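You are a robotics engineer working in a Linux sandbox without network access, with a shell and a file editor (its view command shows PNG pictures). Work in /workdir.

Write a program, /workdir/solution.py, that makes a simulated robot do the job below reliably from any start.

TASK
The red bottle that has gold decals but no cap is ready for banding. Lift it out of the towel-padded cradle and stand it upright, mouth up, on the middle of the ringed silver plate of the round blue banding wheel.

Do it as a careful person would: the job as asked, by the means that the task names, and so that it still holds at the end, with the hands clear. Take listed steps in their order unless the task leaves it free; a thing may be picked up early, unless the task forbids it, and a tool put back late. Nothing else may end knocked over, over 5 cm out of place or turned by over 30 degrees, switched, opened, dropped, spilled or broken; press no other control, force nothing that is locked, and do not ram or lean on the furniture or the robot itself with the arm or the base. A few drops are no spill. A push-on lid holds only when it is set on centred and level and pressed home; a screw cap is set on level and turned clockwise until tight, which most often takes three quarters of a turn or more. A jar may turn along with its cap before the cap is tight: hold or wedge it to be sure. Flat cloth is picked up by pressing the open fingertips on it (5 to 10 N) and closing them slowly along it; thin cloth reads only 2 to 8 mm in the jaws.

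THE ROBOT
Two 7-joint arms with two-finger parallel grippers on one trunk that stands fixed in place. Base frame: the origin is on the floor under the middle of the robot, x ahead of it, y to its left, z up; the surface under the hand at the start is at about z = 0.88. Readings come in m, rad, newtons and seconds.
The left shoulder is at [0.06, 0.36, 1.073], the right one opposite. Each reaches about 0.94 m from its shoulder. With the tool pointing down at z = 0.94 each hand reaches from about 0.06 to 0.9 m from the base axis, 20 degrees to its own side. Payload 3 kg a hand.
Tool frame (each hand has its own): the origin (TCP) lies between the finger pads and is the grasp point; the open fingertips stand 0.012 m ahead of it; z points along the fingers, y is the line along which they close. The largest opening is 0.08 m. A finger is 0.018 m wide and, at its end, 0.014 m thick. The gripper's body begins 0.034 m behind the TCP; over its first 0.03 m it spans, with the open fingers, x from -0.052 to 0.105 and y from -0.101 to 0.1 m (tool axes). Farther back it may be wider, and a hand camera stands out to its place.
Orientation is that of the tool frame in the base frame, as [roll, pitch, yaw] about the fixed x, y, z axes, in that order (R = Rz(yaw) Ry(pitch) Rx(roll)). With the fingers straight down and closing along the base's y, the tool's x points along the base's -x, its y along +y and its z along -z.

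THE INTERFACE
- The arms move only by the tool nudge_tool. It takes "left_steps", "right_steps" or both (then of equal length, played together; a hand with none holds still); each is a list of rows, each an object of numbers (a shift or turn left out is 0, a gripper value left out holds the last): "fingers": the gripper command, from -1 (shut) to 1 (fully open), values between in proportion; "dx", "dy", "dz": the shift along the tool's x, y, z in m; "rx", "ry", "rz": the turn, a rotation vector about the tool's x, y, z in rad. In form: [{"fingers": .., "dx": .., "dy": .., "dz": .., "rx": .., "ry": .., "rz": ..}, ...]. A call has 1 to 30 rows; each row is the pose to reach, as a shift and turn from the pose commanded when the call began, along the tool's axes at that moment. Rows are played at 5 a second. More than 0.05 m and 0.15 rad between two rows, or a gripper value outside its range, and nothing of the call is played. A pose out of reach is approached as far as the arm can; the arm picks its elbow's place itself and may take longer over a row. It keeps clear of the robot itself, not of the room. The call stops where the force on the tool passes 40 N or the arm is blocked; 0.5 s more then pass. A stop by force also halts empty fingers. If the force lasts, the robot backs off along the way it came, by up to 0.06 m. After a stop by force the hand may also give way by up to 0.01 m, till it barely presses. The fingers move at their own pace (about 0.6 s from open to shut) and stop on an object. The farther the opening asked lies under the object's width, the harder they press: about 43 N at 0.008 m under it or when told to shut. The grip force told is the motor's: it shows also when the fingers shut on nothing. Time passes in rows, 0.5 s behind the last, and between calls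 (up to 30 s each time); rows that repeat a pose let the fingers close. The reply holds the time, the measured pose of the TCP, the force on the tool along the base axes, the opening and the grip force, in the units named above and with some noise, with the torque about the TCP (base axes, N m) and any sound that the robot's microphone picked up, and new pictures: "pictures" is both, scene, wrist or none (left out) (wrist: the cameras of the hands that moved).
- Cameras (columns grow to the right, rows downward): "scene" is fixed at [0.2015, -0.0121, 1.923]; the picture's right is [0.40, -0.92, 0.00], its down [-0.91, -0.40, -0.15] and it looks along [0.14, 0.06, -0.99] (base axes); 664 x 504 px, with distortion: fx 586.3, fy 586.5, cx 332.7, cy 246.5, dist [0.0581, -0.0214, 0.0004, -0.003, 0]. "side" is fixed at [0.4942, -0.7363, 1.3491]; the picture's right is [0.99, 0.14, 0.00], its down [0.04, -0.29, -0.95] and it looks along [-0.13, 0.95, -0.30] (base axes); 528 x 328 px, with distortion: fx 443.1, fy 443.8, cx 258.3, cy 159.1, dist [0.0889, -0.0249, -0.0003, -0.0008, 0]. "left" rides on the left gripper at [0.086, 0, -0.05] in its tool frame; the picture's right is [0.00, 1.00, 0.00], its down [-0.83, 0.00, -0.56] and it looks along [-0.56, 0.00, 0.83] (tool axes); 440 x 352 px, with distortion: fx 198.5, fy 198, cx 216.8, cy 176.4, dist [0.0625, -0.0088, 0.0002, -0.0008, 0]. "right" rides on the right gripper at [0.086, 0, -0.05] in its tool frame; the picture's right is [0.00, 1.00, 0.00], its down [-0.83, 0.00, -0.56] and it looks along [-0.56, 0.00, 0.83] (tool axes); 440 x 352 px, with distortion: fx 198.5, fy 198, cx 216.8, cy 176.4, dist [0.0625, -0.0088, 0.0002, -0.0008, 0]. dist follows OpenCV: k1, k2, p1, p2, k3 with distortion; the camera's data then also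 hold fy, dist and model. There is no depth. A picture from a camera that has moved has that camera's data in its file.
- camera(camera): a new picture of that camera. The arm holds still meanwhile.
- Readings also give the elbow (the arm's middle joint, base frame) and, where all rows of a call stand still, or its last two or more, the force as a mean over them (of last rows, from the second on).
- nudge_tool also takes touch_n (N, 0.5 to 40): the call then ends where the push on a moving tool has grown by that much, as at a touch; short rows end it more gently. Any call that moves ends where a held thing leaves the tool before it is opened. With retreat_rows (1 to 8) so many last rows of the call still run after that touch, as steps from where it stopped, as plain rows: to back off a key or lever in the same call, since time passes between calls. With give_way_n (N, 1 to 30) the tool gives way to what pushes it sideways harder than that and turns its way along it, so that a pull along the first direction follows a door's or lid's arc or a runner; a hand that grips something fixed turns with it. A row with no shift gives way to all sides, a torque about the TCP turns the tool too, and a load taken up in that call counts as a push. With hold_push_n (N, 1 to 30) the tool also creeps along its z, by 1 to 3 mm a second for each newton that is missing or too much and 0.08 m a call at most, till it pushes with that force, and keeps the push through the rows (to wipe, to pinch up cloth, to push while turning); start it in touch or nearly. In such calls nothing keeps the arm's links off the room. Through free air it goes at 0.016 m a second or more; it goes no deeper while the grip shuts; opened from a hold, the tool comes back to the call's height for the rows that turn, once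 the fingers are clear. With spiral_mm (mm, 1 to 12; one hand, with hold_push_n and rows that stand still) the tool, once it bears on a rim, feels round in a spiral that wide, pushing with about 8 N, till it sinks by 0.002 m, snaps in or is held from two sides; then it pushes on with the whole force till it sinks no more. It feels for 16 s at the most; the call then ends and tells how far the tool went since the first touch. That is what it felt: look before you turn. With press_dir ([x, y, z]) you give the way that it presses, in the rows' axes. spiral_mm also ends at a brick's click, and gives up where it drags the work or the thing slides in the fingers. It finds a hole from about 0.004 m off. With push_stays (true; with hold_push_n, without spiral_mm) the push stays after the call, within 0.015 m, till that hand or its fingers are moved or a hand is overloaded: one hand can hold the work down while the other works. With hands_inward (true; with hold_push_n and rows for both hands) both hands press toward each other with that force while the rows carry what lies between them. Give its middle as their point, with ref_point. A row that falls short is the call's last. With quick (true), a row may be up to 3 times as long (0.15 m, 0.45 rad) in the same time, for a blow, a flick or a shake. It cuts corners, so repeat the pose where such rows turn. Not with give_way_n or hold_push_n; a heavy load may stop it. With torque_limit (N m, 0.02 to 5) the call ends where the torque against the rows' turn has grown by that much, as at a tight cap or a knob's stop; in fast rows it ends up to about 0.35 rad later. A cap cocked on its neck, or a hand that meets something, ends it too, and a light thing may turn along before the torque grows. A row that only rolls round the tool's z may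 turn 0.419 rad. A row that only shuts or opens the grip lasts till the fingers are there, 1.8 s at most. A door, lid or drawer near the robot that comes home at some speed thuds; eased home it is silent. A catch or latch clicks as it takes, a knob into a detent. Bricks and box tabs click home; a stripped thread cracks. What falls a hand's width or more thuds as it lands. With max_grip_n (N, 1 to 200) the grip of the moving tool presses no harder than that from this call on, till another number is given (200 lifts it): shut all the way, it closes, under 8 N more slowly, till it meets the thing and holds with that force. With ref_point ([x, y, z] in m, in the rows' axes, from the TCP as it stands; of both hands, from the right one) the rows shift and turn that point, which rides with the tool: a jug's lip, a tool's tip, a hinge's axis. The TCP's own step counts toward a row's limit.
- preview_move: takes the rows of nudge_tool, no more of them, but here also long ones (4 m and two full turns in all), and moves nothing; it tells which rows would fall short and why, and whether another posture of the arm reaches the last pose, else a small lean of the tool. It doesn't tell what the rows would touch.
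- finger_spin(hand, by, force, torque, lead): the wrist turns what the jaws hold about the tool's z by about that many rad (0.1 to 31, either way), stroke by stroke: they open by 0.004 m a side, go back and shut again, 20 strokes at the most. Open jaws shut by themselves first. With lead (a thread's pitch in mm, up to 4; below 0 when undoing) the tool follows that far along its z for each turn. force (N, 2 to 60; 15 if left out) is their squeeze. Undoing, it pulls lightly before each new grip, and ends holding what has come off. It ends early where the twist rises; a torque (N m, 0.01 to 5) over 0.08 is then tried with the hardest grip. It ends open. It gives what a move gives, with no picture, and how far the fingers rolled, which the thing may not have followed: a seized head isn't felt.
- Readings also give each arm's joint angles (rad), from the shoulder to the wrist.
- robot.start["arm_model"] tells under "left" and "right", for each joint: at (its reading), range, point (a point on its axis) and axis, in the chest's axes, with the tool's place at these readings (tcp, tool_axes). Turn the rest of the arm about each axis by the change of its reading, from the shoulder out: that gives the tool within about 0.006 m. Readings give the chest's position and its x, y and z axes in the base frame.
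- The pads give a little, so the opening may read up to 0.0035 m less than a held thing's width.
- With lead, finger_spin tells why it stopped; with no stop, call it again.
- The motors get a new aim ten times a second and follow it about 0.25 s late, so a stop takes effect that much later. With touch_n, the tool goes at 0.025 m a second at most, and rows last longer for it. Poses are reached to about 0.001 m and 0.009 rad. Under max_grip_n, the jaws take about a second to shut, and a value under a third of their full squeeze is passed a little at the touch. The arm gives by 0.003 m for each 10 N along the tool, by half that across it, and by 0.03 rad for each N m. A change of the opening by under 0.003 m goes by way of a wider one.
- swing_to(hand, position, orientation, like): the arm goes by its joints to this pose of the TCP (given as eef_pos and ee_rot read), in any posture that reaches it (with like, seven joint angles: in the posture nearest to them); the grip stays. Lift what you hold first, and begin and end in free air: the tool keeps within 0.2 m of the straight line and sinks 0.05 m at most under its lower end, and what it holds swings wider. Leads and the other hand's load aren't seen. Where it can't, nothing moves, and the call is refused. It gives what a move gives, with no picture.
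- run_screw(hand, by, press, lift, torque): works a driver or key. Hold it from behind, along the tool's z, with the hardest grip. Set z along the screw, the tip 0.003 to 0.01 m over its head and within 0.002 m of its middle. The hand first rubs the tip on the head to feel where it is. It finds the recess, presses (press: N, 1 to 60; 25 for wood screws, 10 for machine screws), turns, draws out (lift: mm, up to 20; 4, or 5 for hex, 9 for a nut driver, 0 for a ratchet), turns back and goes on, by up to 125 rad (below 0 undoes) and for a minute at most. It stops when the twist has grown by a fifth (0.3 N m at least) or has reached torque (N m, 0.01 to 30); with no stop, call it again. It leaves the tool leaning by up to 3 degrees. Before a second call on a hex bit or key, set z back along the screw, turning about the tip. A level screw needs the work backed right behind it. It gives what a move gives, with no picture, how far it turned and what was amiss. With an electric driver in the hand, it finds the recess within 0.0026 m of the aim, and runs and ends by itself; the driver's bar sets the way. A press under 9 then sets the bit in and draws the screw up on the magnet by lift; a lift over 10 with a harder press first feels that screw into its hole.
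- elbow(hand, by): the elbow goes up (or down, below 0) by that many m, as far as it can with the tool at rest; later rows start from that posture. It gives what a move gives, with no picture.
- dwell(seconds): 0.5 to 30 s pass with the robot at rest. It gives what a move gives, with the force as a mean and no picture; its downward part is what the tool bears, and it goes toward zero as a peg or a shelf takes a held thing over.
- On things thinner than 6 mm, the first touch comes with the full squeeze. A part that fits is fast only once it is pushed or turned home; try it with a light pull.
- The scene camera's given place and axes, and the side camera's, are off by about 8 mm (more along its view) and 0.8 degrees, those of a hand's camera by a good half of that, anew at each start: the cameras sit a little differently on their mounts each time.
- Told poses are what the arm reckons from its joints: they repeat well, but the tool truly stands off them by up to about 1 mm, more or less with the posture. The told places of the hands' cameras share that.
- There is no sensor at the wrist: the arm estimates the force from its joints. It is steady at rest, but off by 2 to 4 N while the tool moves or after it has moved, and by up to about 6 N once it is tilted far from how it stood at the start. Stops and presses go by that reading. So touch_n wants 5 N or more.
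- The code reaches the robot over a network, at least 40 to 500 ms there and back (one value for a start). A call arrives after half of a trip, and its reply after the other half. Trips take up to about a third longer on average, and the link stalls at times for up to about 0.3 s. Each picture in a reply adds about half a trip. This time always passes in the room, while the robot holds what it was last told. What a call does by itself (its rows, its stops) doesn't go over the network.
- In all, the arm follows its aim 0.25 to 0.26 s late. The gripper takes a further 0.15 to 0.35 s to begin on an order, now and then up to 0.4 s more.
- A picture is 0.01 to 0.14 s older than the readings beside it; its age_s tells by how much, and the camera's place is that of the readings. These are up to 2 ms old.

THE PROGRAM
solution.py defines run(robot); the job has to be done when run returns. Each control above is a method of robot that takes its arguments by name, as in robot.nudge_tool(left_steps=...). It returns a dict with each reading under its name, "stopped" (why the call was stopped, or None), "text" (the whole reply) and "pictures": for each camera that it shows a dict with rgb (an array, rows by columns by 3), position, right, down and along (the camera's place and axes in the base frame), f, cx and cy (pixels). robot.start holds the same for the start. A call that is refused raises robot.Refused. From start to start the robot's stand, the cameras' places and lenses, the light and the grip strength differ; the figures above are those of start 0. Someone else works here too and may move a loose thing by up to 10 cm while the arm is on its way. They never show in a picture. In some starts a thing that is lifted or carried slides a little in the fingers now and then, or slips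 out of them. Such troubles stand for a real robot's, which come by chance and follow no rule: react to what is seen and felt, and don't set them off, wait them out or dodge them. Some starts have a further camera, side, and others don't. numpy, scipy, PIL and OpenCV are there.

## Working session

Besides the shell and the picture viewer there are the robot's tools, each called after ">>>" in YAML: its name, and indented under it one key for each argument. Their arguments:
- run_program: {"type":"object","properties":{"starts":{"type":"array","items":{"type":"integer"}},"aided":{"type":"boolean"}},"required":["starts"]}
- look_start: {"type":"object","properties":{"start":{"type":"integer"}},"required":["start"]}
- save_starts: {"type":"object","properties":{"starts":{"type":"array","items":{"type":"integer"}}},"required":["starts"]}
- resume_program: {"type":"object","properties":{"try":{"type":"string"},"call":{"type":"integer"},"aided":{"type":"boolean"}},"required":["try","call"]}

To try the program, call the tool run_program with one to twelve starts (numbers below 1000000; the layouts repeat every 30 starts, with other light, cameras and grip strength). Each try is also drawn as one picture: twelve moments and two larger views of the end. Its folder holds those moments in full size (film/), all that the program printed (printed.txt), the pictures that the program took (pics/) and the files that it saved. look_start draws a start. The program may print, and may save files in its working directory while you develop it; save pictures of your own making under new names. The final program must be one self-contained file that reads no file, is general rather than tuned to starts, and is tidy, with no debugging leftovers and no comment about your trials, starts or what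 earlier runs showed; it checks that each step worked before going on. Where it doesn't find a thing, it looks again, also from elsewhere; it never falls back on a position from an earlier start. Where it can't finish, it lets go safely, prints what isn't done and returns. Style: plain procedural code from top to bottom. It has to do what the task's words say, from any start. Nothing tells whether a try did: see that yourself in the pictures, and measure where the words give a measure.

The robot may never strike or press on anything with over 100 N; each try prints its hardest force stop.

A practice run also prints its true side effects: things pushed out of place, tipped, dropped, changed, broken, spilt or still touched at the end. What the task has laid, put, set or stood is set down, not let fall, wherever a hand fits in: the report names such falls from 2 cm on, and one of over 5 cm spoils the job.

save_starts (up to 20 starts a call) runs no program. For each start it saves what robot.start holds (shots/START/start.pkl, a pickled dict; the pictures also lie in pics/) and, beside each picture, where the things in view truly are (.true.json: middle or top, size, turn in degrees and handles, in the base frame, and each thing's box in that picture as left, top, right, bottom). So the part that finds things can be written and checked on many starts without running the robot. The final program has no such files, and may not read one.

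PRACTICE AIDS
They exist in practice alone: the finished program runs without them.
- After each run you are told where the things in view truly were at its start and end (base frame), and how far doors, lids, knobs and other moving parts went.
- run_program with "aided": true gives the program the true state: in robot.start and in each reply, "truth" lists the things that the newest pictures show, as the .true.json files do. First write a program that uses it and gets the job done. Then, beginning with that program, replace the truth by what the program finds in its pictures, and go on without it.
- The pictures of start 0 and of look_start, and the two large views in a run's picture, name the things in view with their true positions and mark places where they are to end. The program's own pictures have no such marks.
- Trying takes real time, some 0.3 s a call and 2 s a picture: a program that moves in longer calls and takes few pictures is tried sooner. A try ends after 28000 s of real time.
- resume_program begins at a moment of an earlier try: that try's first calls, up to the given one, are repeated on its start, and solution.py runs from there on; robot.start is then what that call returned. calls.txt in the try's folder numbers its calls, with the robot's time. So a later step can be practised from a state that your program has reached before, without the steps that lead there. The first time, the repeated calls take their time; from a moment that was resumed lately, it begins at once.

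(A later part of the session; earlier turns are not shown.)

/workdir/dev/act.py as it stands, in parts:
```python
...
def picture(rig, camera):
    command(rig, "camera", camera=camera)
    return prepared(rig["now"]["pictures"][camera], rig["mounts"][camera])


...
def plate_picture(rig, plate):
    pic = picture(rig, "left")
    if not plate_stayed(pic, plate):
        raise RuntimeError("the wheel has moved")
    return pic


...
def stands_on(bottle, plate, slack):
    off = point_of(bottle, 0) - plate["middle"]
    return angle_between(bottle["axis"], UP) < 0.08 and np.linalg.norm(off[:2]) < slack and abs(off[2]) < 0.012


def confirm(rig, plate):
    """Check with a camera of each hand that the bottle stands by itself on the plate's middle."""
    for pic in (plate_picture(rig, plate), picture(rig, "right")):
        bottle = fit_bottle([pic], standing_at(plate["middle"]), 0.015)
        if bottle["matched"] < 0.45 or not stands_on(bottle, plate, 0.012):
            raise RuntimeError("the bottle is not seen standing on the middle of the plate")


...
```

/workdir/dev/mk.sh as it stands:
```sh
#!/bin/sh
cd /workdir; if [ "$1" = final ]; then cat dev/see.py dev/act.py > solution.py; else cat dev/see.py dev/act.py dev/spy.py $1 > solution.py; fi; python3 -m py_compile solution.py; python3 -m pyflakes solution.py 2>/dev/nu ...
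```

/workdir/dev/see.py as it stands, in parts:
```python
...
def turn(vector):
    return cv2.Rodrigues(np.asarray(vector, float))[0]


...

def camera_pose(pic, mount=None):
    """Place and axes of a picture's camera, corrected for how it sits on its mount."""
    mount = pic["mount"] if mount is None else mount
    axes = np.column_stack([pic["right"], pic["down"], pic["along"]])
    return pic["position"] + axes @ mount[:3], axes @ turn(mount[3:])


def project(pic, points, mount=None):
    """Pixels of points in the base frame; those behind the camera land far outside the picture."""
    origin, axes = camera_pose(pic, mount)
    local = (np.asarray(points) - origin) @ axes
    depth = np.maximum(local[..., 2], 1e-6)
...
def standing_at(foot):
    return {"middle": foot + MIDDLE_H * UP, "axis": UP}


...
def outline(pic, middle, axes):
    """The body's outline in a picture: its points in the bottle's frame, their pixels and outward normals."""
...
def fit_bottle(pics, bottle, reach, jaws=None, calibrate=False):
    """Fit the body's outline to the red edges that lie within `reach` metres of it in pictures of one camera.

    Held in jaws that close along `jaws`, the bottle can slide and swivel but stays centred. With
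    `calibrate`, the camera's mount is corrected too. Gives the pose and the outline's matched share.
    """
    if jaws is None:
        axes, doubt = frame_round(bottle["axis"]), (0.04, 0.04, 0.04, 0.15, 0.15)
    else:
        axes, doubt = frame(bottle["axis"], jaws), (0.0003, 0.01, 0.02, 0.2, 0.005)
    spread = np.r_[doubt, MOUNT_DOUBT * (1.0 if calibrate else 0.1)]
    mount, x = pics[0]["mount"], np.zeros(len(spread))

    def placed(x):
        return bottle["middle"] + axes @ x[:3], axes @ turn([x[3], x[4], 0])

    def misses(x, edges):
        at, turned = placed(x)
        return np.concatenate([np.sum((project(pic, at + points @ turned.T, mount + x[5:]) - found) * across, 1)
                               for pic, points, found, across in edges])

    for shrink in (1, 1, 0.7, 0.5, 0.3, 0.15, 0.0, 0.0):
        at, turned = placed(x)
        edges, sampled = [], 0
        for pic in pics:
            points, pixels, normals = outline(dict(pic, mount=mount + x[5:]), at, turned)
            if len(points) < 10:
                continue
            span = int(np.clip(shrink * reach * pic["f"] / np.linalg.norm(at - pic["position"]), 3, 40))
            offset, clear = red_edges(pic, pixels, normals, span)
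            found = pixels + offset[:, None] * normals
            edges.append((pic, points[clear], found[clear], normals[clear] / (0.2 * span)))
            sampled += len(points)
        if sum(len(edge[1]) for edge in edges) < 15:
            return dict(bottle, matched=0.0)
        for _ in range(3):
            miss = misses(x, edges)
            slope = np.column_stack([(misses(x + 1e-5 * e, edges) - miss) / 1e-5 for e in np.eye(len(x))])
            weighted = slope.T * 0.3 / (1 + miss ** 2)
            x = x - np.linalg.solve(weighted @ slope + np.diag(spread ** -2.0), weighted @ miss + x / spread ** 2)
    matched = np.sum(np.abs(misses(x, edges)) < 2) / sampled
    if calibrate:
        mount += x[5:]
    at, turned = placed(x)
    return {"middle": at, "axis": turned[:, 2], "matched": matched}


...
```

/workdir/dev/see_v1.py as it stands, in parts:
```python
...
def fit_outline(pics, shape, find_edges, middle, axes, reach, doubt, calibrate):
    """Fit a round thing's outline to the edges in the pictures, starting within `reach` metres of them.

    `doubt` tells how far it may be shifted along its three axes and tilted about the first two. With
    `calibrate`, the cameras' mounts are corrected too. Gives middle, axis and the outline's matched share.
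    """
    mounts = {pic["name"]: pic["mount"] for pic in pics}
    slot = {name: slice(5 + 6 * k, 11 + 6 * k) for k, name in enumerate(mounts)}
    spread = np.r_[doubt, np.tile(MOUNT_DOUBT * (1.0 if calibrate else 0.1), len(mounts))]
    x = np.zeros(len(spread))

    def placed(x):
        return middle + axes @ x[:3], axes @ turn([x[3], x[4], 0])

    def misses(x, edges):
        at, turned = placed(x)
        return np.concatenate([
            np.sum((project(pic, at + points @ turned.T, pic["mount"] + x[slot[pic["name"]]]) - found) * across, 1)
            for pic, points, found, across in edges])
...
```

>>> run_program:
  starts: [10,16,2]
  aided: true

```text
start 10: the program ran to its end; ended at 73 s after 42 calls; force stops 0; side effects: none; picture: runs/011_start10/film.png
truly, at the start (base frame, m): decorated bottle middle [0.426, -0.107, 0.97], turned -65.0 degrees; banding wheel top [0.5, 0.25, 0.943], turned -90.0 degrees; lid middle [0.525, 0.515, 1.09], turned -90.0 degrees; lid middle [0.635, 0.575, 1.083], turned -90.0 degrees; band decal middle [0.597, -0.06, 0.936], its own corners [[0.577, 0.028, 0.937], [0.581, -0.148, 0.937], [0.617, -0.147, 0.937], [0.613, 0.028, 0.937]], 100% lying open; drinking flask middle [0.525, 0.515, 0.989], turned -90.0 degrees; seal decal middle [0.652, -0.105, 0.936], its own corners [[0.64, -0.084, 0.937], [0.631, -0.117, 0.937], [0.664, -0.126, 0.936], [0.673, -0.093, 0.936]], 100% lying open; seal decal middle [0.598, -0.184, 0.936], its own corners [[0.575, -0.178, 0.937], [0.592, -0.207, 0.936], [0.621, -0.19, 0.937], [0.604, -0.161, 0.936]], 100% lying open; name decal middle [0.645, -0.01, 0.936], its own corners [[0.626, -0.054, 0.936], [0.658, -0.056, 0.937], [0.664, 0.034, 0.936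], [0.632, 0.036, 0.936]], 100% lying open; seal decal middle [0.65, -0.16, 0.936], its own corners [[0.63, -0.146, 0.936], [0.636, -0.18, 0.936], [0.67, -0.174, 0.937], [0.664, -0.14, 0.936]], 100% lying open; lid middle [0.73, 0.59, 1.083], turned -50.0 degrees; white tray liner middle [0.678, -0.078, 0.937], its own corners [[0.534, 0.057, 0.945], [0.534, -0.213, 0.946], [0.823, -0.213, 0.936], [0.823, 0.057, 0.936]], 100% lying open; decal tray middle [0.691, -0.078, 0.938], turned -90.0 degrees; pink tub middle [0.64, -0.177, 0.906], turned -101.0 degrees; water bottle middle [0.635, 0.575, 0.984], turned -90.0 degrees; grey tub middle [0.676, -0.034, 0.906], turned -90.0 degrees
truly, at the end (base frame, m): decorated bottle middle [0.499, 0.251, 1.045], turned -11.0 degrees; banding wheel top [0.5, 0.25, 0.943], turned -90.0 degrees; banding wheel plate middle [0.5, 0.25, 0.938], turned to -0.1 degrees (shut 0.0, open 360.0); banding wheel middle [0.5, 0.25, 0.9], turned -90.0 degrees; lid middle [0.525, 0.515, 1.09], turned -90.0 degrees; large rubber squeegee middle [0.499, 0.099, 0.883], turned -76.0 degrees; lid middle [0.635, 0.575, 1.083], turned -90.0 degrees; drinking flask middle [0.525, 0.515, 0.989], turned -90.0 degrees; bottle swab middle [0.506, 0.399, 0.886], turned 15.0 degrees; blue towel middle [0.355, -0.097, 0.914], its own corners [[0.403, -0.034, 0.905], [0.405, -0.162, 0.914], [0.402, -0.155, 0.923], [0.395, -0.025, 0.911]], 51% lying open; lid middle [0.73, 0.59, 1.083], turned -50.0 degrees; wipe sachet middle [0.569, 0.456, 0.882]; name decal middle [0.645, -0.01, 0.936], its own corners [[0.626, -0.054, 0.936], [0.658, -0.056, 0.937], [0.664, 0.034, 0.936], [0.632, 0.036, 0.936]], 100% lying open; water bottle middle [0.635, 0.575,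 0.984], turned -90.0 degrees; band decal middle [0.597, -0.06, 0.936], its own corners [[0.577, 0.028, 0.937], [0.581, -0.148, 0.937], [0.617, -0.147, 0.937], [0.613, 0.028, 0.937]], 100% lying open; grey tub middle [0.676, -0.034, 0.906], turned -90.0 degrees
truly, parts that move: banding wheel plate turns from 0 (shut) to 360 (open) degrees: -0 at the start, -0.1 to 0.1 on the way, -0.1 at the end
Done: the bottle stands upright on the middle of the banding wheel.

start 16: the program ran to its end; ended at 71 s after 44 calls; force stops 0; side effects: none; picture: runs/011_start16/film.png
truly, at the start (base frame, m): decorated bottle middle [0.426, -0.107, 0.97], turned -65.0 degrees; banding wheel top [0.5, 0.25, 0.943], turned -90.0 degrees; seal decal middle [0.598, -0.184, 0.936], its own corners [[0.575, -0.178, 0.937], [0.592, -0.207, 0.936], [0.621, -0.19, 0.937], [0.604, -0.161, 0.936]], 100% lying open; band decal middle [0.597, -0.06, 0.936], its own corners [[0.577, 0.027, 0.937], [0.581, -0.149, 0.937], [0.617, -0.148, 0.937], [0.613, 0.028, 0.937]], 100% lying open; seal decal middle [0.65, -0.16, 0.936], its own corners [[0.63, -0.146, 0.936], [0.636, -0.18, 0.936], [0.67, -0.174, 0.937], [0.664, -0.14, 0.936]], 100% lying open; seal decal middle [0.652, -0.105, 0.936], its own corners [[0.64, -0.085, 0.937], [0.631, -0.118, 0.937], [0.664, -0.126, 0.936], [0.673, -0.093, 0.936]], 100% lying open; lid middle [0.525, 0.515, 1.09], turned -90.0 degrees; pink tub middle [0.64, -0.178, 0.906], turned -101.0 degrees; band decal sheet middle [0.515, -0.339, 0.923], its own corners [[0.399, -0.233, 0.922], [0.383, -0.422, 0.923], [0.632, -0.444, 0.923], [0.648, -0.255, 0.923]], 100% lying open; white tray liner middle [0.678, -0.078, 0.937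], its own corners [[0.534, 0.057, 0.945], [0.534, -0.213, 0.946], [0.823, -0.213, 0.936], [0.823, 0.057, 0.936]], 100% lying open; band decal sheet middle [0.516, -0.346, 0.922], its own corners [[0.394, -0.248, 0.922], [0.388, -0.438, 0.923], [0.638, -0.444, 0.923], [0.643, -0.255, 0.923]], 100% lying open; blue towel middle [0.355, -0.097, 0.914], its own corners [[0.403, -0.034, 0.905], [0.405, -0.162, 0.914], [0.402, -0.155, 0.923], [0.395, -0.025, 0.911]], 51% lying open; banding wheel plate middle [0.5, 0.25, 0.938], turned to -0.0 degrees (shut 0.0, open 360.0); seal decal middle [0.71, -0.189, 0.936], its own corners [[0.695, -0.17, 0.937], [0.691, -0.204, 0.936], [0.725, -0.208, 0.937], [0.729, -0.174, 0.937]], 100% lying open; decal tray middle [0.691, -0.078, 0.938], turned -90.0 degrees; name decal middle [0.645, -0.01, 0.936], its own corners [[0.626, -0.054, 0.936], [0.658, -0.056, 0.937], [0.664, 0.034, 0.936], [0.632, 0.036, 0.936]], 100% lying open
truly, at the end (base frame, m): decorated bottle middle [0.5, 0.251, 1.045], turned -11.0 degrees; banding wheel top [0.5, 0.25, 0.943], turned -92.0 degrees; banding wheel plate middle [0.5, 0.25, 0.938], turned to -1.7 degrees (shut 0.0, open 360.0); banding wheel middle [0.5, 0.25, 0.9], turned -90.0 degrees; lid middle [0.525, 0.515, 1.09], turned -90.0 degrees; large rubber squeegee middle [0.499, 0.099, 0.883], turned -76.0 degrees; lid middle [0.635, 0.575, 1.083], turned -90.0 degrees; drinking flask middle [0.525, 0.515, 0.989], turned -90.0 degrees; bottle swab middle [0.506, 0.399, 0.886], turned 15.0 degrees; blue towel middle [0.355, -0.097, 0.914], its own corners [[0.403, -0.034, 0.905], [0.405, -0.162, 0.914], [0.402, -0.155, 0.923], [0.395, -0.025, 0.911]], 51% lying open; lid middle [0.73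, 0.59, 1.083], turned -50.0 degrees; wipe sachet middle [0.569, 0.456, 0.882]; name decal middle [0.645, -0.01, 0.936], its own corners [[0.626, -0.054, 0.936], [0.658, -0.056, 0.937], [0.664, 0.034, 0.936], [0.632, 0.036, 0.936]], 100% lying open; band decal middle [0.597, -0.06, 0.936], its own corners [[0.577, 0.027, 0.937], [0.581, -0.149, 0.937], [0.617, -0.148, 0.937], [0.613, 0.028, 0.937]], 100% lying open; water bottle middle [0.635, 0.575, 0.984], turned -90.0 degrees; grey tub middle [0.676, -0.034, 0.906], turned -90.0 degrees
truly, parts that move: banding wheel plate turns from 0 (shut) to 360 (open) degrees: -0 at the start, -1.7 to -0 on the way, -1.7 at the end
Done: the bottle stands upright on the middle of the banding wheel.

start 2: the program ran to its end; ended at 72 s after 43 calls; force stops 0; side effects: none; picture: runs/011_start2/film.png
truly, at the start (base frame, m): decorated bottle middle [0.476, -0.107, 0.97], turned -65.0 degrees; banding wheel top [0.55, 0.25, 0.943], turned -90.0 degrees; lid middle [0.575, 0.515, 1.09], turned -90.0 degrees; lid middle [0.685, 0.575, 1.083], turned -90.0 degrees; seal decal middle [0.648, -0.184, 0.936], its own corners [[0.625, -0.178, 0.937], [0.642, -0.207, 0.936], [0.671, -0.19, 0.937], [0.654, -0.161, 0.936]], 100% lying open; band decal middle [0.647, -0.06, 0.936], its own corners [[0.627, 0.027, 0.937], [0.631, -0.149, 0.937], [0.667, -0.148, 0.937], [0.663, 0.028, 0.937]], 100% lying open; seal decal middle [0.702, -0.105, 0.936], its own corners [[0.69, -0.085, 0.937], [0.681, -0.118, 0.937], [0.714, -0.126, 0.936], [0.723, -0.093, 0.936]], 100% lying open; seal decal middle [0.7, -0.16, 0.936], its own corners [[0.68, -0.146, 0.936], [0.686, -0.18, 0.936], [0.72, -0.174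, 0.937], [0.714, -0.14, 0.936]], 100% lying open; white tray liner middle [0.728, -0.078, 0.937], its own corners [[0.584, 0.057, 0.945], [0.584, -0.213, 0.946], [0.873, -0.213, 0.936], [0.873, 0.057, 0.936]], 100% lying open; drinking flask middle [0.575, 0.515, 0.989], turned -90.0 degrees; decal tray middle [0.741, -0.078, 0.938], turned -90.0 degrees; name decal middle [0.695, -0.01, 0.936], its own corners [[0.676, -0.054, 0.936], [0.708, -0.056, 0.937], [0.714, 0.034, 0.936], [0.682, 0.036, 0.936]], 100% lying open; pink tub middle [0.69, -0.178, 0.906], turned -101.0 degrees; seal decal middle [0.76, -0.189, 0.936], its own corners [[0.745, -0.17, 0.937], [0.741, -0.204, 0.936], [0.775, -0.208, 0.937], [0.779, -0.174, 0.937]], 100% lying open; grey tub middle [0.726, -0.034, 0.906], turned -90.0 degrees; banding wheel plate middle [0.55, 0.25, 0.938], turned to -0.0 degrees (shut 0.0, open 360.0)
truly, at the end (base frame, m): decorated bottle middle [0.549, 0.25, 1.045], turned -11.0 degrees; banding wheel top [0.55, 0.25, 0.943], turned -91.0 degrees; banding wheel plate middle [0.55, 0.25, 0.938], turned to -0.7 degrees (shut 0.0, open 360.0); banding wheel middle [0.55, 0.25, 0.9], turned -90.0 degrees; lid middle [0.575, 0.515, 1.09], turned -90.0 degrees; large rubber squeegee middle [0.549, 0.099, 0.883], turned -76.0 degrees; lid middle [0.685, 0.575, 1.083], turned -90.0 degrees; drinking flask middle [0.575, 0.515, 0.989], turned -90.0 degrees; bottle swab middle [0.556, 0.399, 0.886], turned 15.0 degrees; blue towel middle [0.405, -0.097, 0.914], its own corners [[0.453, -0.034, 0.905], [0.455, -0.162, 0.914], [0.452, -0.155, 0.923], [0.445, -0.025, 0.911]], 51% lying open; lid middle [0.78, 0.59, 1.083], turned -50.0 degrees; wipe sachet middle [0.619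, 0.456, 0.882]; name decal middle [0.695, -0.01, 0.936], its own corners [[0.676, -0.054, 0.936], [0.708, -0.056, 0.937], [0.714, 0.034, 0.936], [0.682, 0.036, 0.936]], 100% lying open; band decal middle [0.647, -0.06, 0.936], its own corners [[0.627, 0.027, 0.937], [0.631, -0.149, 0.937], [0.667, -0.148, 0.937], [0.663, 0.028, 0.937]], 100% lying open; water bottle middle [0.685, 0.575, 0.984], turned -90.0 degrees; grey tub middle [0.726, -0.034, 0.906], turned -90.0 degrees
truly, parts that move: banding wheel plate turns from 0 (shut) to 360 (open) degrees: -0 at the start, -0.7 to -0 on the way, -0.7 at the end
Done: the bottle stands upright on the middle of the banding wheel.
```

```bash
cd /workdir && sed -e 's/ W\[[^]]*\]//' -e 's/ r \[[^]]*\]//' runs/011_start16/log.txt | cut -c1-200; cat runs/011_start16/printed.txt
```

```text
start  B[0.426, -0.107, 0.97] t73
## measure_plate
1 camera left  B[0.426, -0.107, 0.97] t73
    spot_rings -> [0.51 0.25 0.94]
2 4.3 nudge l 16 p [0.5234, 0.2909, 1.1797]  B[0.426, -0.107, 0.97] t73 
3 camera left  B[0.426, -0.107, 0.97] t73
4 8.7 nudge l 16 p [0.3982, 0.2502, 1.1788]  B[0.426, -0.107, 0.97] t73 
5 camera left  B[0.426, -0.107, 0.97] t73
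6 13.2 nudge l 17 p [0.5197, 0.2077, 1.1807]  B[0.426, -0.107, 0.97] t73 
7 camera left  B[0.426, -0.107, 0.97] t73
8 15.7 nudge l 7 p [0.5106, 0.4068, 1.2455]  B[0.426, -0.107, 0.97] t73 
9 camera left  B[0.426, -0.107, 0.97] t73
    spot_plate -> [0.4951 0.2553 0.9192]
    spot_plate -> [0.513  0.2552 0.9281]
    spot_plate -> [0.5048 0.2511 0.9228]
    spot_plate -> [0.5049 0.241  0.9328]
    measure_plate -> {middle=[0.4999 0.2513 0.9421]}
    mounts {'left': [-3.1, -1.2, -13.2, 3.4, -4.3, -0.0]}
## measure_bottle
10 camera scene  B[0.426, -0.107, 0.97] t73
    spot_bottles -> [{middle=[ 0.4209 -0.1187  0.9636] axis=[0.943  0.0253 0.3319] matched=0.6667 on_towel=True}]
11 19.9 nudge r 5 p [0.3397, -0.159, 1.1717] F [1.4, -0.1, -1.2] w 0.0801 0.1  B[0.426, -0.107, 0.97] t73 
12 camera right  B[0.426, -0.107, 0.97] t73
    spot_bottles -> [{middle=[ 0.4033 -0.1094  0.9764] axis=[ 0.9583 -0.0193  0.285 ] matched=0.8667 on_towel=True}]
13 23.3 nudge r 11 p [0.4157, -0.1874, 1.1682] F [-0.4, 0.9, 0.2] w 0.0801 0.1  B[0.426, -0.107, 0.97] t73 
14 camera right  B[0.426, -0.107, 0.97] t73
    spot_bottles -> [{middle=[ 0.4146 -0.1175  0.9739] axis=[ 0.9608 -0.0123  0.277 ] matched=0.7444 on_towel=True}]
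15 27.5 nudge r 15 p [0.3749, -0.1168, 1.1675] F [0.4, 0.1, -2.0] w 0.0801 0.0  B[0.426, -0.107, 0.97] t73 
16 28.9 nudge r 3 p [0.3736, -0.1173, 1.0768] F [-0.5, -0.3, -0.5] w 0.0801 0.0  B[0.426, -0.107, 0.97] t73 
17 camera right  B[0.426, -0.107, 0.97] t73
    fit_bottle -> {middle=[ 0.4152 -0.1066  0.9653] axis=[ 0.9574 -0.0218  0.2881] matched=0.8279}
    fit_bottle -> {middle=[ 0.4152 -0.1067  0.9657] axis=[ 0.9555 -0.022   0.2941] matched=0.8722}
    fit_bottle -> {middle=[ 0.4155 -0.1054  0.963 ] axis=[ 0.9588 -0.0197  0.2834] matched=0.7333}
    fit_bottle -> {middle=[ 0.4151 -0.1066  0.9655] axis=[ 0.957  -0.0225  0.2893] matched=0.891}
    measure_bottle -> {middle=[ 0.4152 -0.1066  0.9653] axis=[ 0.9574 -0.0218  0.2881] matched=0.8279}
    mounts {'right': [-1.4, 1.5, 15.5, -7.5, -4.9, -0.2], 'left': [-3.1, -1.2, -13.2, 3.4, -4.3, -0.0]}
## grasp
18 30.6 nudge r 2 p [0.3879, -0.1058, 1.02] F [0.1, -1.1, 0.3] w 0.0801 0.0  B[0.426, -0.107, 0.97] t73 
19 31.5 nudge r 1 p [0.3892, -0.106, 1.0199] F [0.7, 0.4, -0.1] w 0.0801 0.2  B[0.426, -0.107, 0.97] t73 
20 camera right  B[0.426, -0.107, 0.97] t73
    fit_bottle -> {middle=[ 0.4153 -0.1074  0.9653] axis=[ 0.9563 -0.0226  0.2914] matched=0.8562}
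21 34.3 nudge r 8 p [0.3997, -0.106, 0.9816] F [0.5, 0.7, -0.4] w 0.0801 0.0  B[0.426, -0.107, 0.97] t73 
22 37.4 nudge r 15 p [0.4043, -0.1061, 0.9676] F [-0.6, 1.2, 2.7] w 0.0801 0.1  B[0.426, -0.107, 0.97] t73 stopped in row 12 (right hand): the force on the tool changed by as much as was asked; the co
23 38.3 nudge r 1 p [0.403, -0.1064, 0.9682] F [1.4, 0.0, -0.1] w 0.0801 0.1  B[0.426, -0.107, 0.97] t73 
24 40.2 nudge r 1 p [0.403, -0.106, 0.9683] F [1.4, 0.2, -0.5] w 0.0762 30.8  B[0.426, -0.107, 0.97] t73 
## hold_upright_beside
25 43.1 nudge r 11 p [0.4032, -0.1072, 1.0951] F [0.2, 1.5, -5.8] w 0.0762 30.9  B[0.426, -0.108, 1.096] t73 
26 45.1 nudge r 6 p [0.4498, -0.0179, 1.0961] F [-0.9, 0.0, -4.2] w 0.0762 31.0  B[0.473, -0.018, 1.097] t73 
27 49.3 nudge r 17 p [0.4497, -0.0185, 1.0943] F [1.6, 0.6, -3.5] w 0.0762 30.9  B[0.456, -0.019, 1.117] t0 
28 50.3 nudge l 1 p [0.4997, 0.4077, 1.2473]  B[0.456, -0.019, 1.117] t0 
29 camera left  B[0.456, -0.019, 1.117] t0
    plate_stayed -> True
## set_down
30 preview_move every row is in reach
31 54.4 nudge r 14 p [0.4953, 0.2506, 1.0664] F [0.1, -0.2, -4.6] w 0.0762 30.8  B[0.501, 0.252, 1.089] t0 
32 camera left  B[0.502, 0.251, 1.089] t0
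    plate_stayed -> True
## see_in_hand
    fit_bottle -> {middle=[0.5005 0.2523 1.0756] axis=[0.0003 0.0048 1.    ] matched=0.6833}
    held {middle=[0.0092 0.0002 0.0055] axis=[ 1.     -0.0036  0.0056]} foot [0.5005 0.2518 0.9856]
33 55.8 nudge r 1 p [0.4949, 0.2486, 1.0627] F [1.4, 1.7, -5.4] w 0.0762 30.9  B[0.5, 0.25, 1.085] t0 
34 56.7 nudge r 1 p [0.495, 0.2496, 1.0629] F [0.4, -0.1, -3.7] w 0.0762 30.9  B[0.501, 0.251, 1.085] t0 
35 58.7 nudge r 6 p [0.4947, 0.2499, 1.0354] F [-0.4, 0.8, -4.0] w 0.0762 31.1  B[0.5, 0.251, 1.057] t0 
36 camera left  B[0.5, 0.251, 1.058] t0
    plate_stayed -> True
## see_in_hand
    fit_bottle -> {middle=[0.4999 0.2514 1.0434] axis=[-0.0005 -0.0015  1.    ] matched=0.6944}
    held {middle=[0.008  0.0004 0.0055] axis=[ 1.     -0.0034  0.0064]} foot [0.5    0.2515 0.9534]
37 61.8 nudge r 14 p [0.4949, 0.2503, 1.0233] F [0.6, 1.2, -4.1] w 0.0762 31.0  B[0.501, 0.252, 1.046] t0 stopped in row 10 (right hand): the force on the tool changed by as much as was asked; the com
38 camera left  B[0.501, 0.252, 1.046] t0
    plate_stayed -> True
## see_in_hand
    fit_bottle -> {middle=[0.5002 0.2517 1.0315] axis=[0.006  0.0021 1.    ] matched=0.6389}
    held {middle=[0.0082 0.0005 0.0055] axis=[ 0.9999 -0.0042  0.0163]} foot [0.4996 0.2515 0.9415]
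## release
39 63.7 nudge r 1 p [0.4947, 0.2493, 1.0236] F [-0.1, 1.0, -0.6] w 0.0801 0.0  B[0.5, 0.251, 1.045] t0 
40 65.5 nudge r 5 p [0.4943, 0.25, 1.0077] F [-0.2, -1.0, 1.5] w 0.0801 0.1  B[0.5, 0.251, 1.045] t0 
41 67.6 nudge r 7 p [0.4758, 0.2424, 1.0071] F [-0.1, 0.5, -0.4] w 0.0801 0.1  B[0.5, 0.251, 1.045] t0 
42 69.7 nudge r 7 p [0.3914, 0.2108, 1.0265] F [0.1, 1.9, -0.6] w 0.0801 0.0  B[0.5, 0.251, 1.045] t0 
## confirm
43 camera left  B[0.5, 0.251, 1.045] t0
    plate_stayed -> True
44 camera right  B[0.5, 0.251, 1.045] t0
    fit_bottle -> {middle=[0.5009 0.2432 1.0255] axis=[-0.0031 -0.0357  0.9994] matched=0.85}
    fit_bottle -> {middle=[0.5021 0.252  1.0336] axis=[0.005  0.0018 1.    ] matched=0.7107}
Done: the bottle stands upright on the middle of the banding wheel.
```

View /workdir/runs/011_start16/film.png

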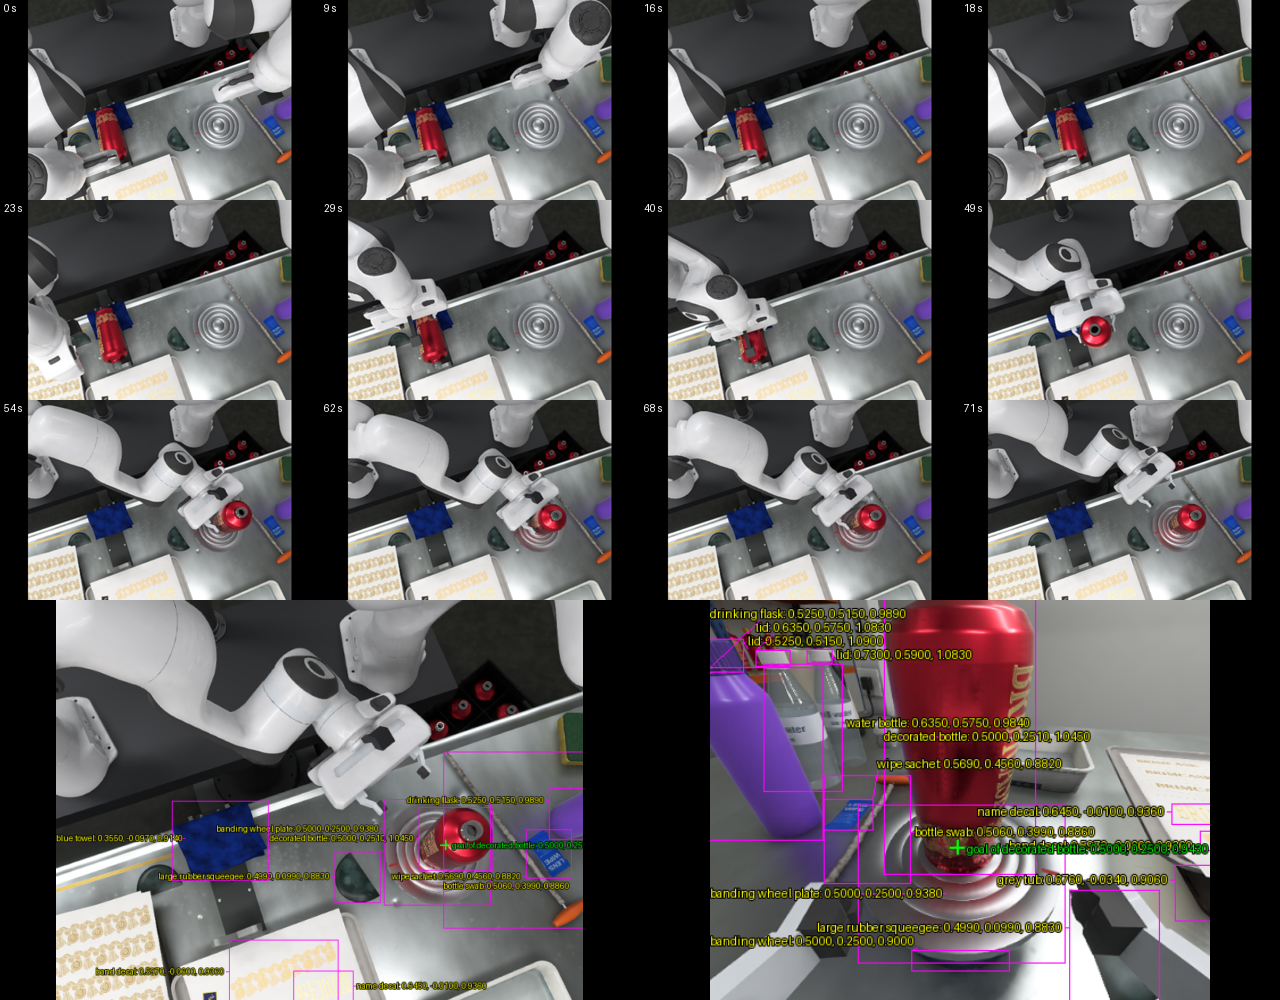

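```bash
cd /workdir && cp dev/see.py dev/see_v2.py && cp dev/act.py dev/act_v2.py && python3 - <<'E'
s=open('dev/see.py').read()
s=s.replace('''def camera_pose(pic, mount=None):
    """Place and axes of a picture's camera, corrected for how it sits on its mount."""
    mount = pic["mount"] if mount is None else mount
    axes = np.column_stack([pic["right"], pic["down"], pic["along"]])
    return pic["position"] + axes @ mount[:3], axes @ turn(mount[3:])


def project(pic, points, mount=None):
    """Pixels of points in the base frame; those behind the camera land far outside the picture."""
    origin, axes = camera_pose(pic, mount)
''','''def remounted(pic, change):
    return dict(pic, mount=pic["mount"] + change)


def camera_pose(pic):
    """Place and axes of a picture's camera, corrected for how it sits on its mount."""
    axes = np.column_stack([pic["right"], pic["down"], pic["along"]])
    return pic["position"] + axes @ pic["mount"][:3], axes @ turn(pic["mount"][3:])


def project(pic, points):
    """Pixels of points in the base frame; those behind the camera land far outside the picture."""
    origin, axes = camera_pose(pic)
''')
s=s.replace('''    """Fit the body's outline to the red edges that lie within `reach` metres of it in pictures of one camera.

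    Held in jaws that close along `jaws`, the bottle can slide and swivel but stays centred. With
    `calibrate`, the camera's mount is corrected too. Gives the pose and the outline's matched share.
    """''','''    """Fit the body's outline to the red edges within `reach` metres of it; gives the pose and its matched share.

    Held in jaws that close along `jaws`, the bottle can slide and swivel but stays centred.
    With `calibrate`, the mount of the one camera that took the pictures is corrected too.
    """''')
s=s.replace('''    mount, x = pics[0]["mount"], np.zeros(len(spread))
''','''    x = np.zeros(len(spread))
''')
s=s.replace("project(pic, at + points @ turned.T, mount + x[5:])","project(remounted(pic, x[5:]), at + points @ turned.T)")
s=s.replace("outline(dict(pic, mount=mount + x[5:]), at, turned)","outline(remounted(pic, x[5:]), at, turned)")
s=s.replace("        mount += x[5:]\n","        pics[0][\"mount\"] += x[5:]\n")
open('dev/see.py','w').write(s)
a=open('dev/act.py').read()
a=a.replace('''    for pic in (plate_picture(rig, plate), picture(rig, "right")):
        bottle = fit_bottle([pic], standing_at(plate["middle"]), 0.015)
        if bottle["matched"] < 0.45 or not stands_on(bottle, plate, 0.012):
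            raise RuntimeError("the bottle is not seen standing on the middle of the plate")
''','''    bottle = fit_bottle([plate_picture(rig, plate), picture(rig, "right")], standing_at(plate["middle"]), 0.015)
    if bottle["matched"] < 0.5 or not stands_on(bottle, plate, 0.008):
        raise RuntimeError("the bottle is not seen standing on the middle of the plate")
''')
open('dev/act.py','w').write(a)
E
dev/mk.sh; for s in 10 2; do grep -E "mounts|measure_plate ->|held|fit_bottle|stopped" runs/011_start$s/log.txt | sed -e 's/ W\[[^]]*\]//' -e 's/ r \[[^]]*\]//' | cut -c1-150 | tail -14; done
```

```text
779 solution.py
    fit_bottle -> {middle=[ 0.4152 -0.1066  0.9642] axis=[ 0.9637 -0.0121  0.2668] matched=0.7167}
    fit_bottle -> {middle=[ 0.415  -0.1077  0.9664] axis=[ 0.9568 -0.0229  0.2899] matched=0.8389}
    mounts {'right': [4.3, -1.5, -1.7, -3.3, -11.8, -3.0], 'left': [-0.1, -0.3, 3.1, 0.9, -0.4, -0.0]}
    fit_bottle -> {middle=[ 0.4147 -0.1081  0.9661] axis=[ 0.9567 -0.0225  0.2903] matched=0.7977}
21 39.2 nudge r 15 p [0.4048, -0.1066, 0.9678] F [0.9, -0.5, 1.4] w 0.0799 0.0  B[0.427, -0.107, 0.97] t73 stopped in row 12 (right hand): the force o
    fit_bottle -> {middle=[0.5022 0.2522 1.0768] axis=[-0.0012  0.0043  1.    ] matched=0.8111}
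    held {middle=[0.0104 0.     0.0058] axis=[ 1.      0.0013 -0.0004]} foot [0.5023 0.2518 0.9868]
    fit_bottle -> {middle=[0.4987 0.2519 1.0428] axis=[ 0.0025 -0.0027  1.    ] matched=0.7333}
    held {middle=[0.0091 0.     0.0056] axis=[1.     0.0035 0.0016]} foot [0.4984 0.2521 0.9528]
35 63.6 nudge r 13 p [0.4948, 0.2502, 1.024] F [5.1, -0.7, 3.1] w 0.0762 44.1  B[0.499, 0.252, 1.046] t0 stopped in row 8 (right hand): the force on t
    fit_bottle -> {middle=[0.4995 0.2519 1.0332] axis=[0.0179 0.0015 0.9998] matched=0.7333}
    held {middle=[0.0092 0.     0.005 ] axis=[0.9998 0.0046 0.0175]} foot [0.4979 0.2517 0.9432]
    fit_bottle -> {middle=[0.4998 0.2478 1.0314] axis=[ 0.0046 -0.0247  0.9997] matched=0.8444}
    fit_bottle -> {middle=[0.5014 0.251  1.0334] axis=[0.0071 0.0019 1.    ] matched=0.6222}
    fit_bottle -> {middle=[ 0.4646 -0.1048  0.9594] axis=[ 0.9599 -0.0222  0.2794] matched=0.7278}
    fit_bottle -> {middle=[ 0.4648 -0.1062  0.9618] axis=[ 0.9568 -0.0262  0.2895] matched=0.9096}
    mounts {'right': [-3.2, -1.3, -10.0, 2.7, -7.4, 1.4], 'left': [-2.1, 0.7, -6.6, 2.8, -6.1, 0.4]}
    fit_bottle -> {middle=[ 0.4649 -0.1064  0.9618] axis=[ 0.9573 -0.0248  0.2881] matched=0.8111}
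22 39.3 nudge r 14 p [0.4533, -0.1053, 0.9669] F [-1.6, 1.3, 0.6] w 0.0799 0.0  B[0.476, -0.107, 0.97] t73 stopped in row 9 (right hand): the force on
    fit_bottle -> {middle=[0.5521 0.2516 1.0805] axis=[-0.0005 -0.0014  1.    ] matched=0.8056}
    held {middle=[0.014  0.     0.0067] axis=[ 1.      0.0012 -0.0011]} foot [0.5521 0.2518 0.9905]
    fit_bottle -> {middle=[0.5497 0.2505 1.0433] axis=[ 0.0024 -0.0021  1.    ] matched=0.8167}
    held {middle=[ 0.0133 -0.      0.0063] axis=[1.     0.0021 0.002 ]} foot [0.5495 0.2507 0.9533]
36 63.0 nudge r 14 p [0.5435, 0.2483, 1.0227] F [2.2, 0.6, 3.0] w 0.0763 29.9  B[0.549, 0.25, 1.046] t0 stopped in row 8 (right hand): the force on th
    fit_bottle -> {middle=[0.5492 0.2504 1.0357] axis=[ 0.0052 -0.0019  1.    ] matched=0.7778}
    held {middle=[ 0.013  -0.      0.0061] axis=[1.     0.0038 0.0042]} foot [0.5488 0.2506 0.9457]
    fit_bottle -> {middle=[0.5495 0.2496 1.035 ] axis=[ 0.0036 -0.0119  0.9999] matched=0.8944}
    fit_bottle -> {middle=[0.5542 0.2528 1.0331] axis=[0.0223 0.0042 0.9997] matched=0.7222}
```

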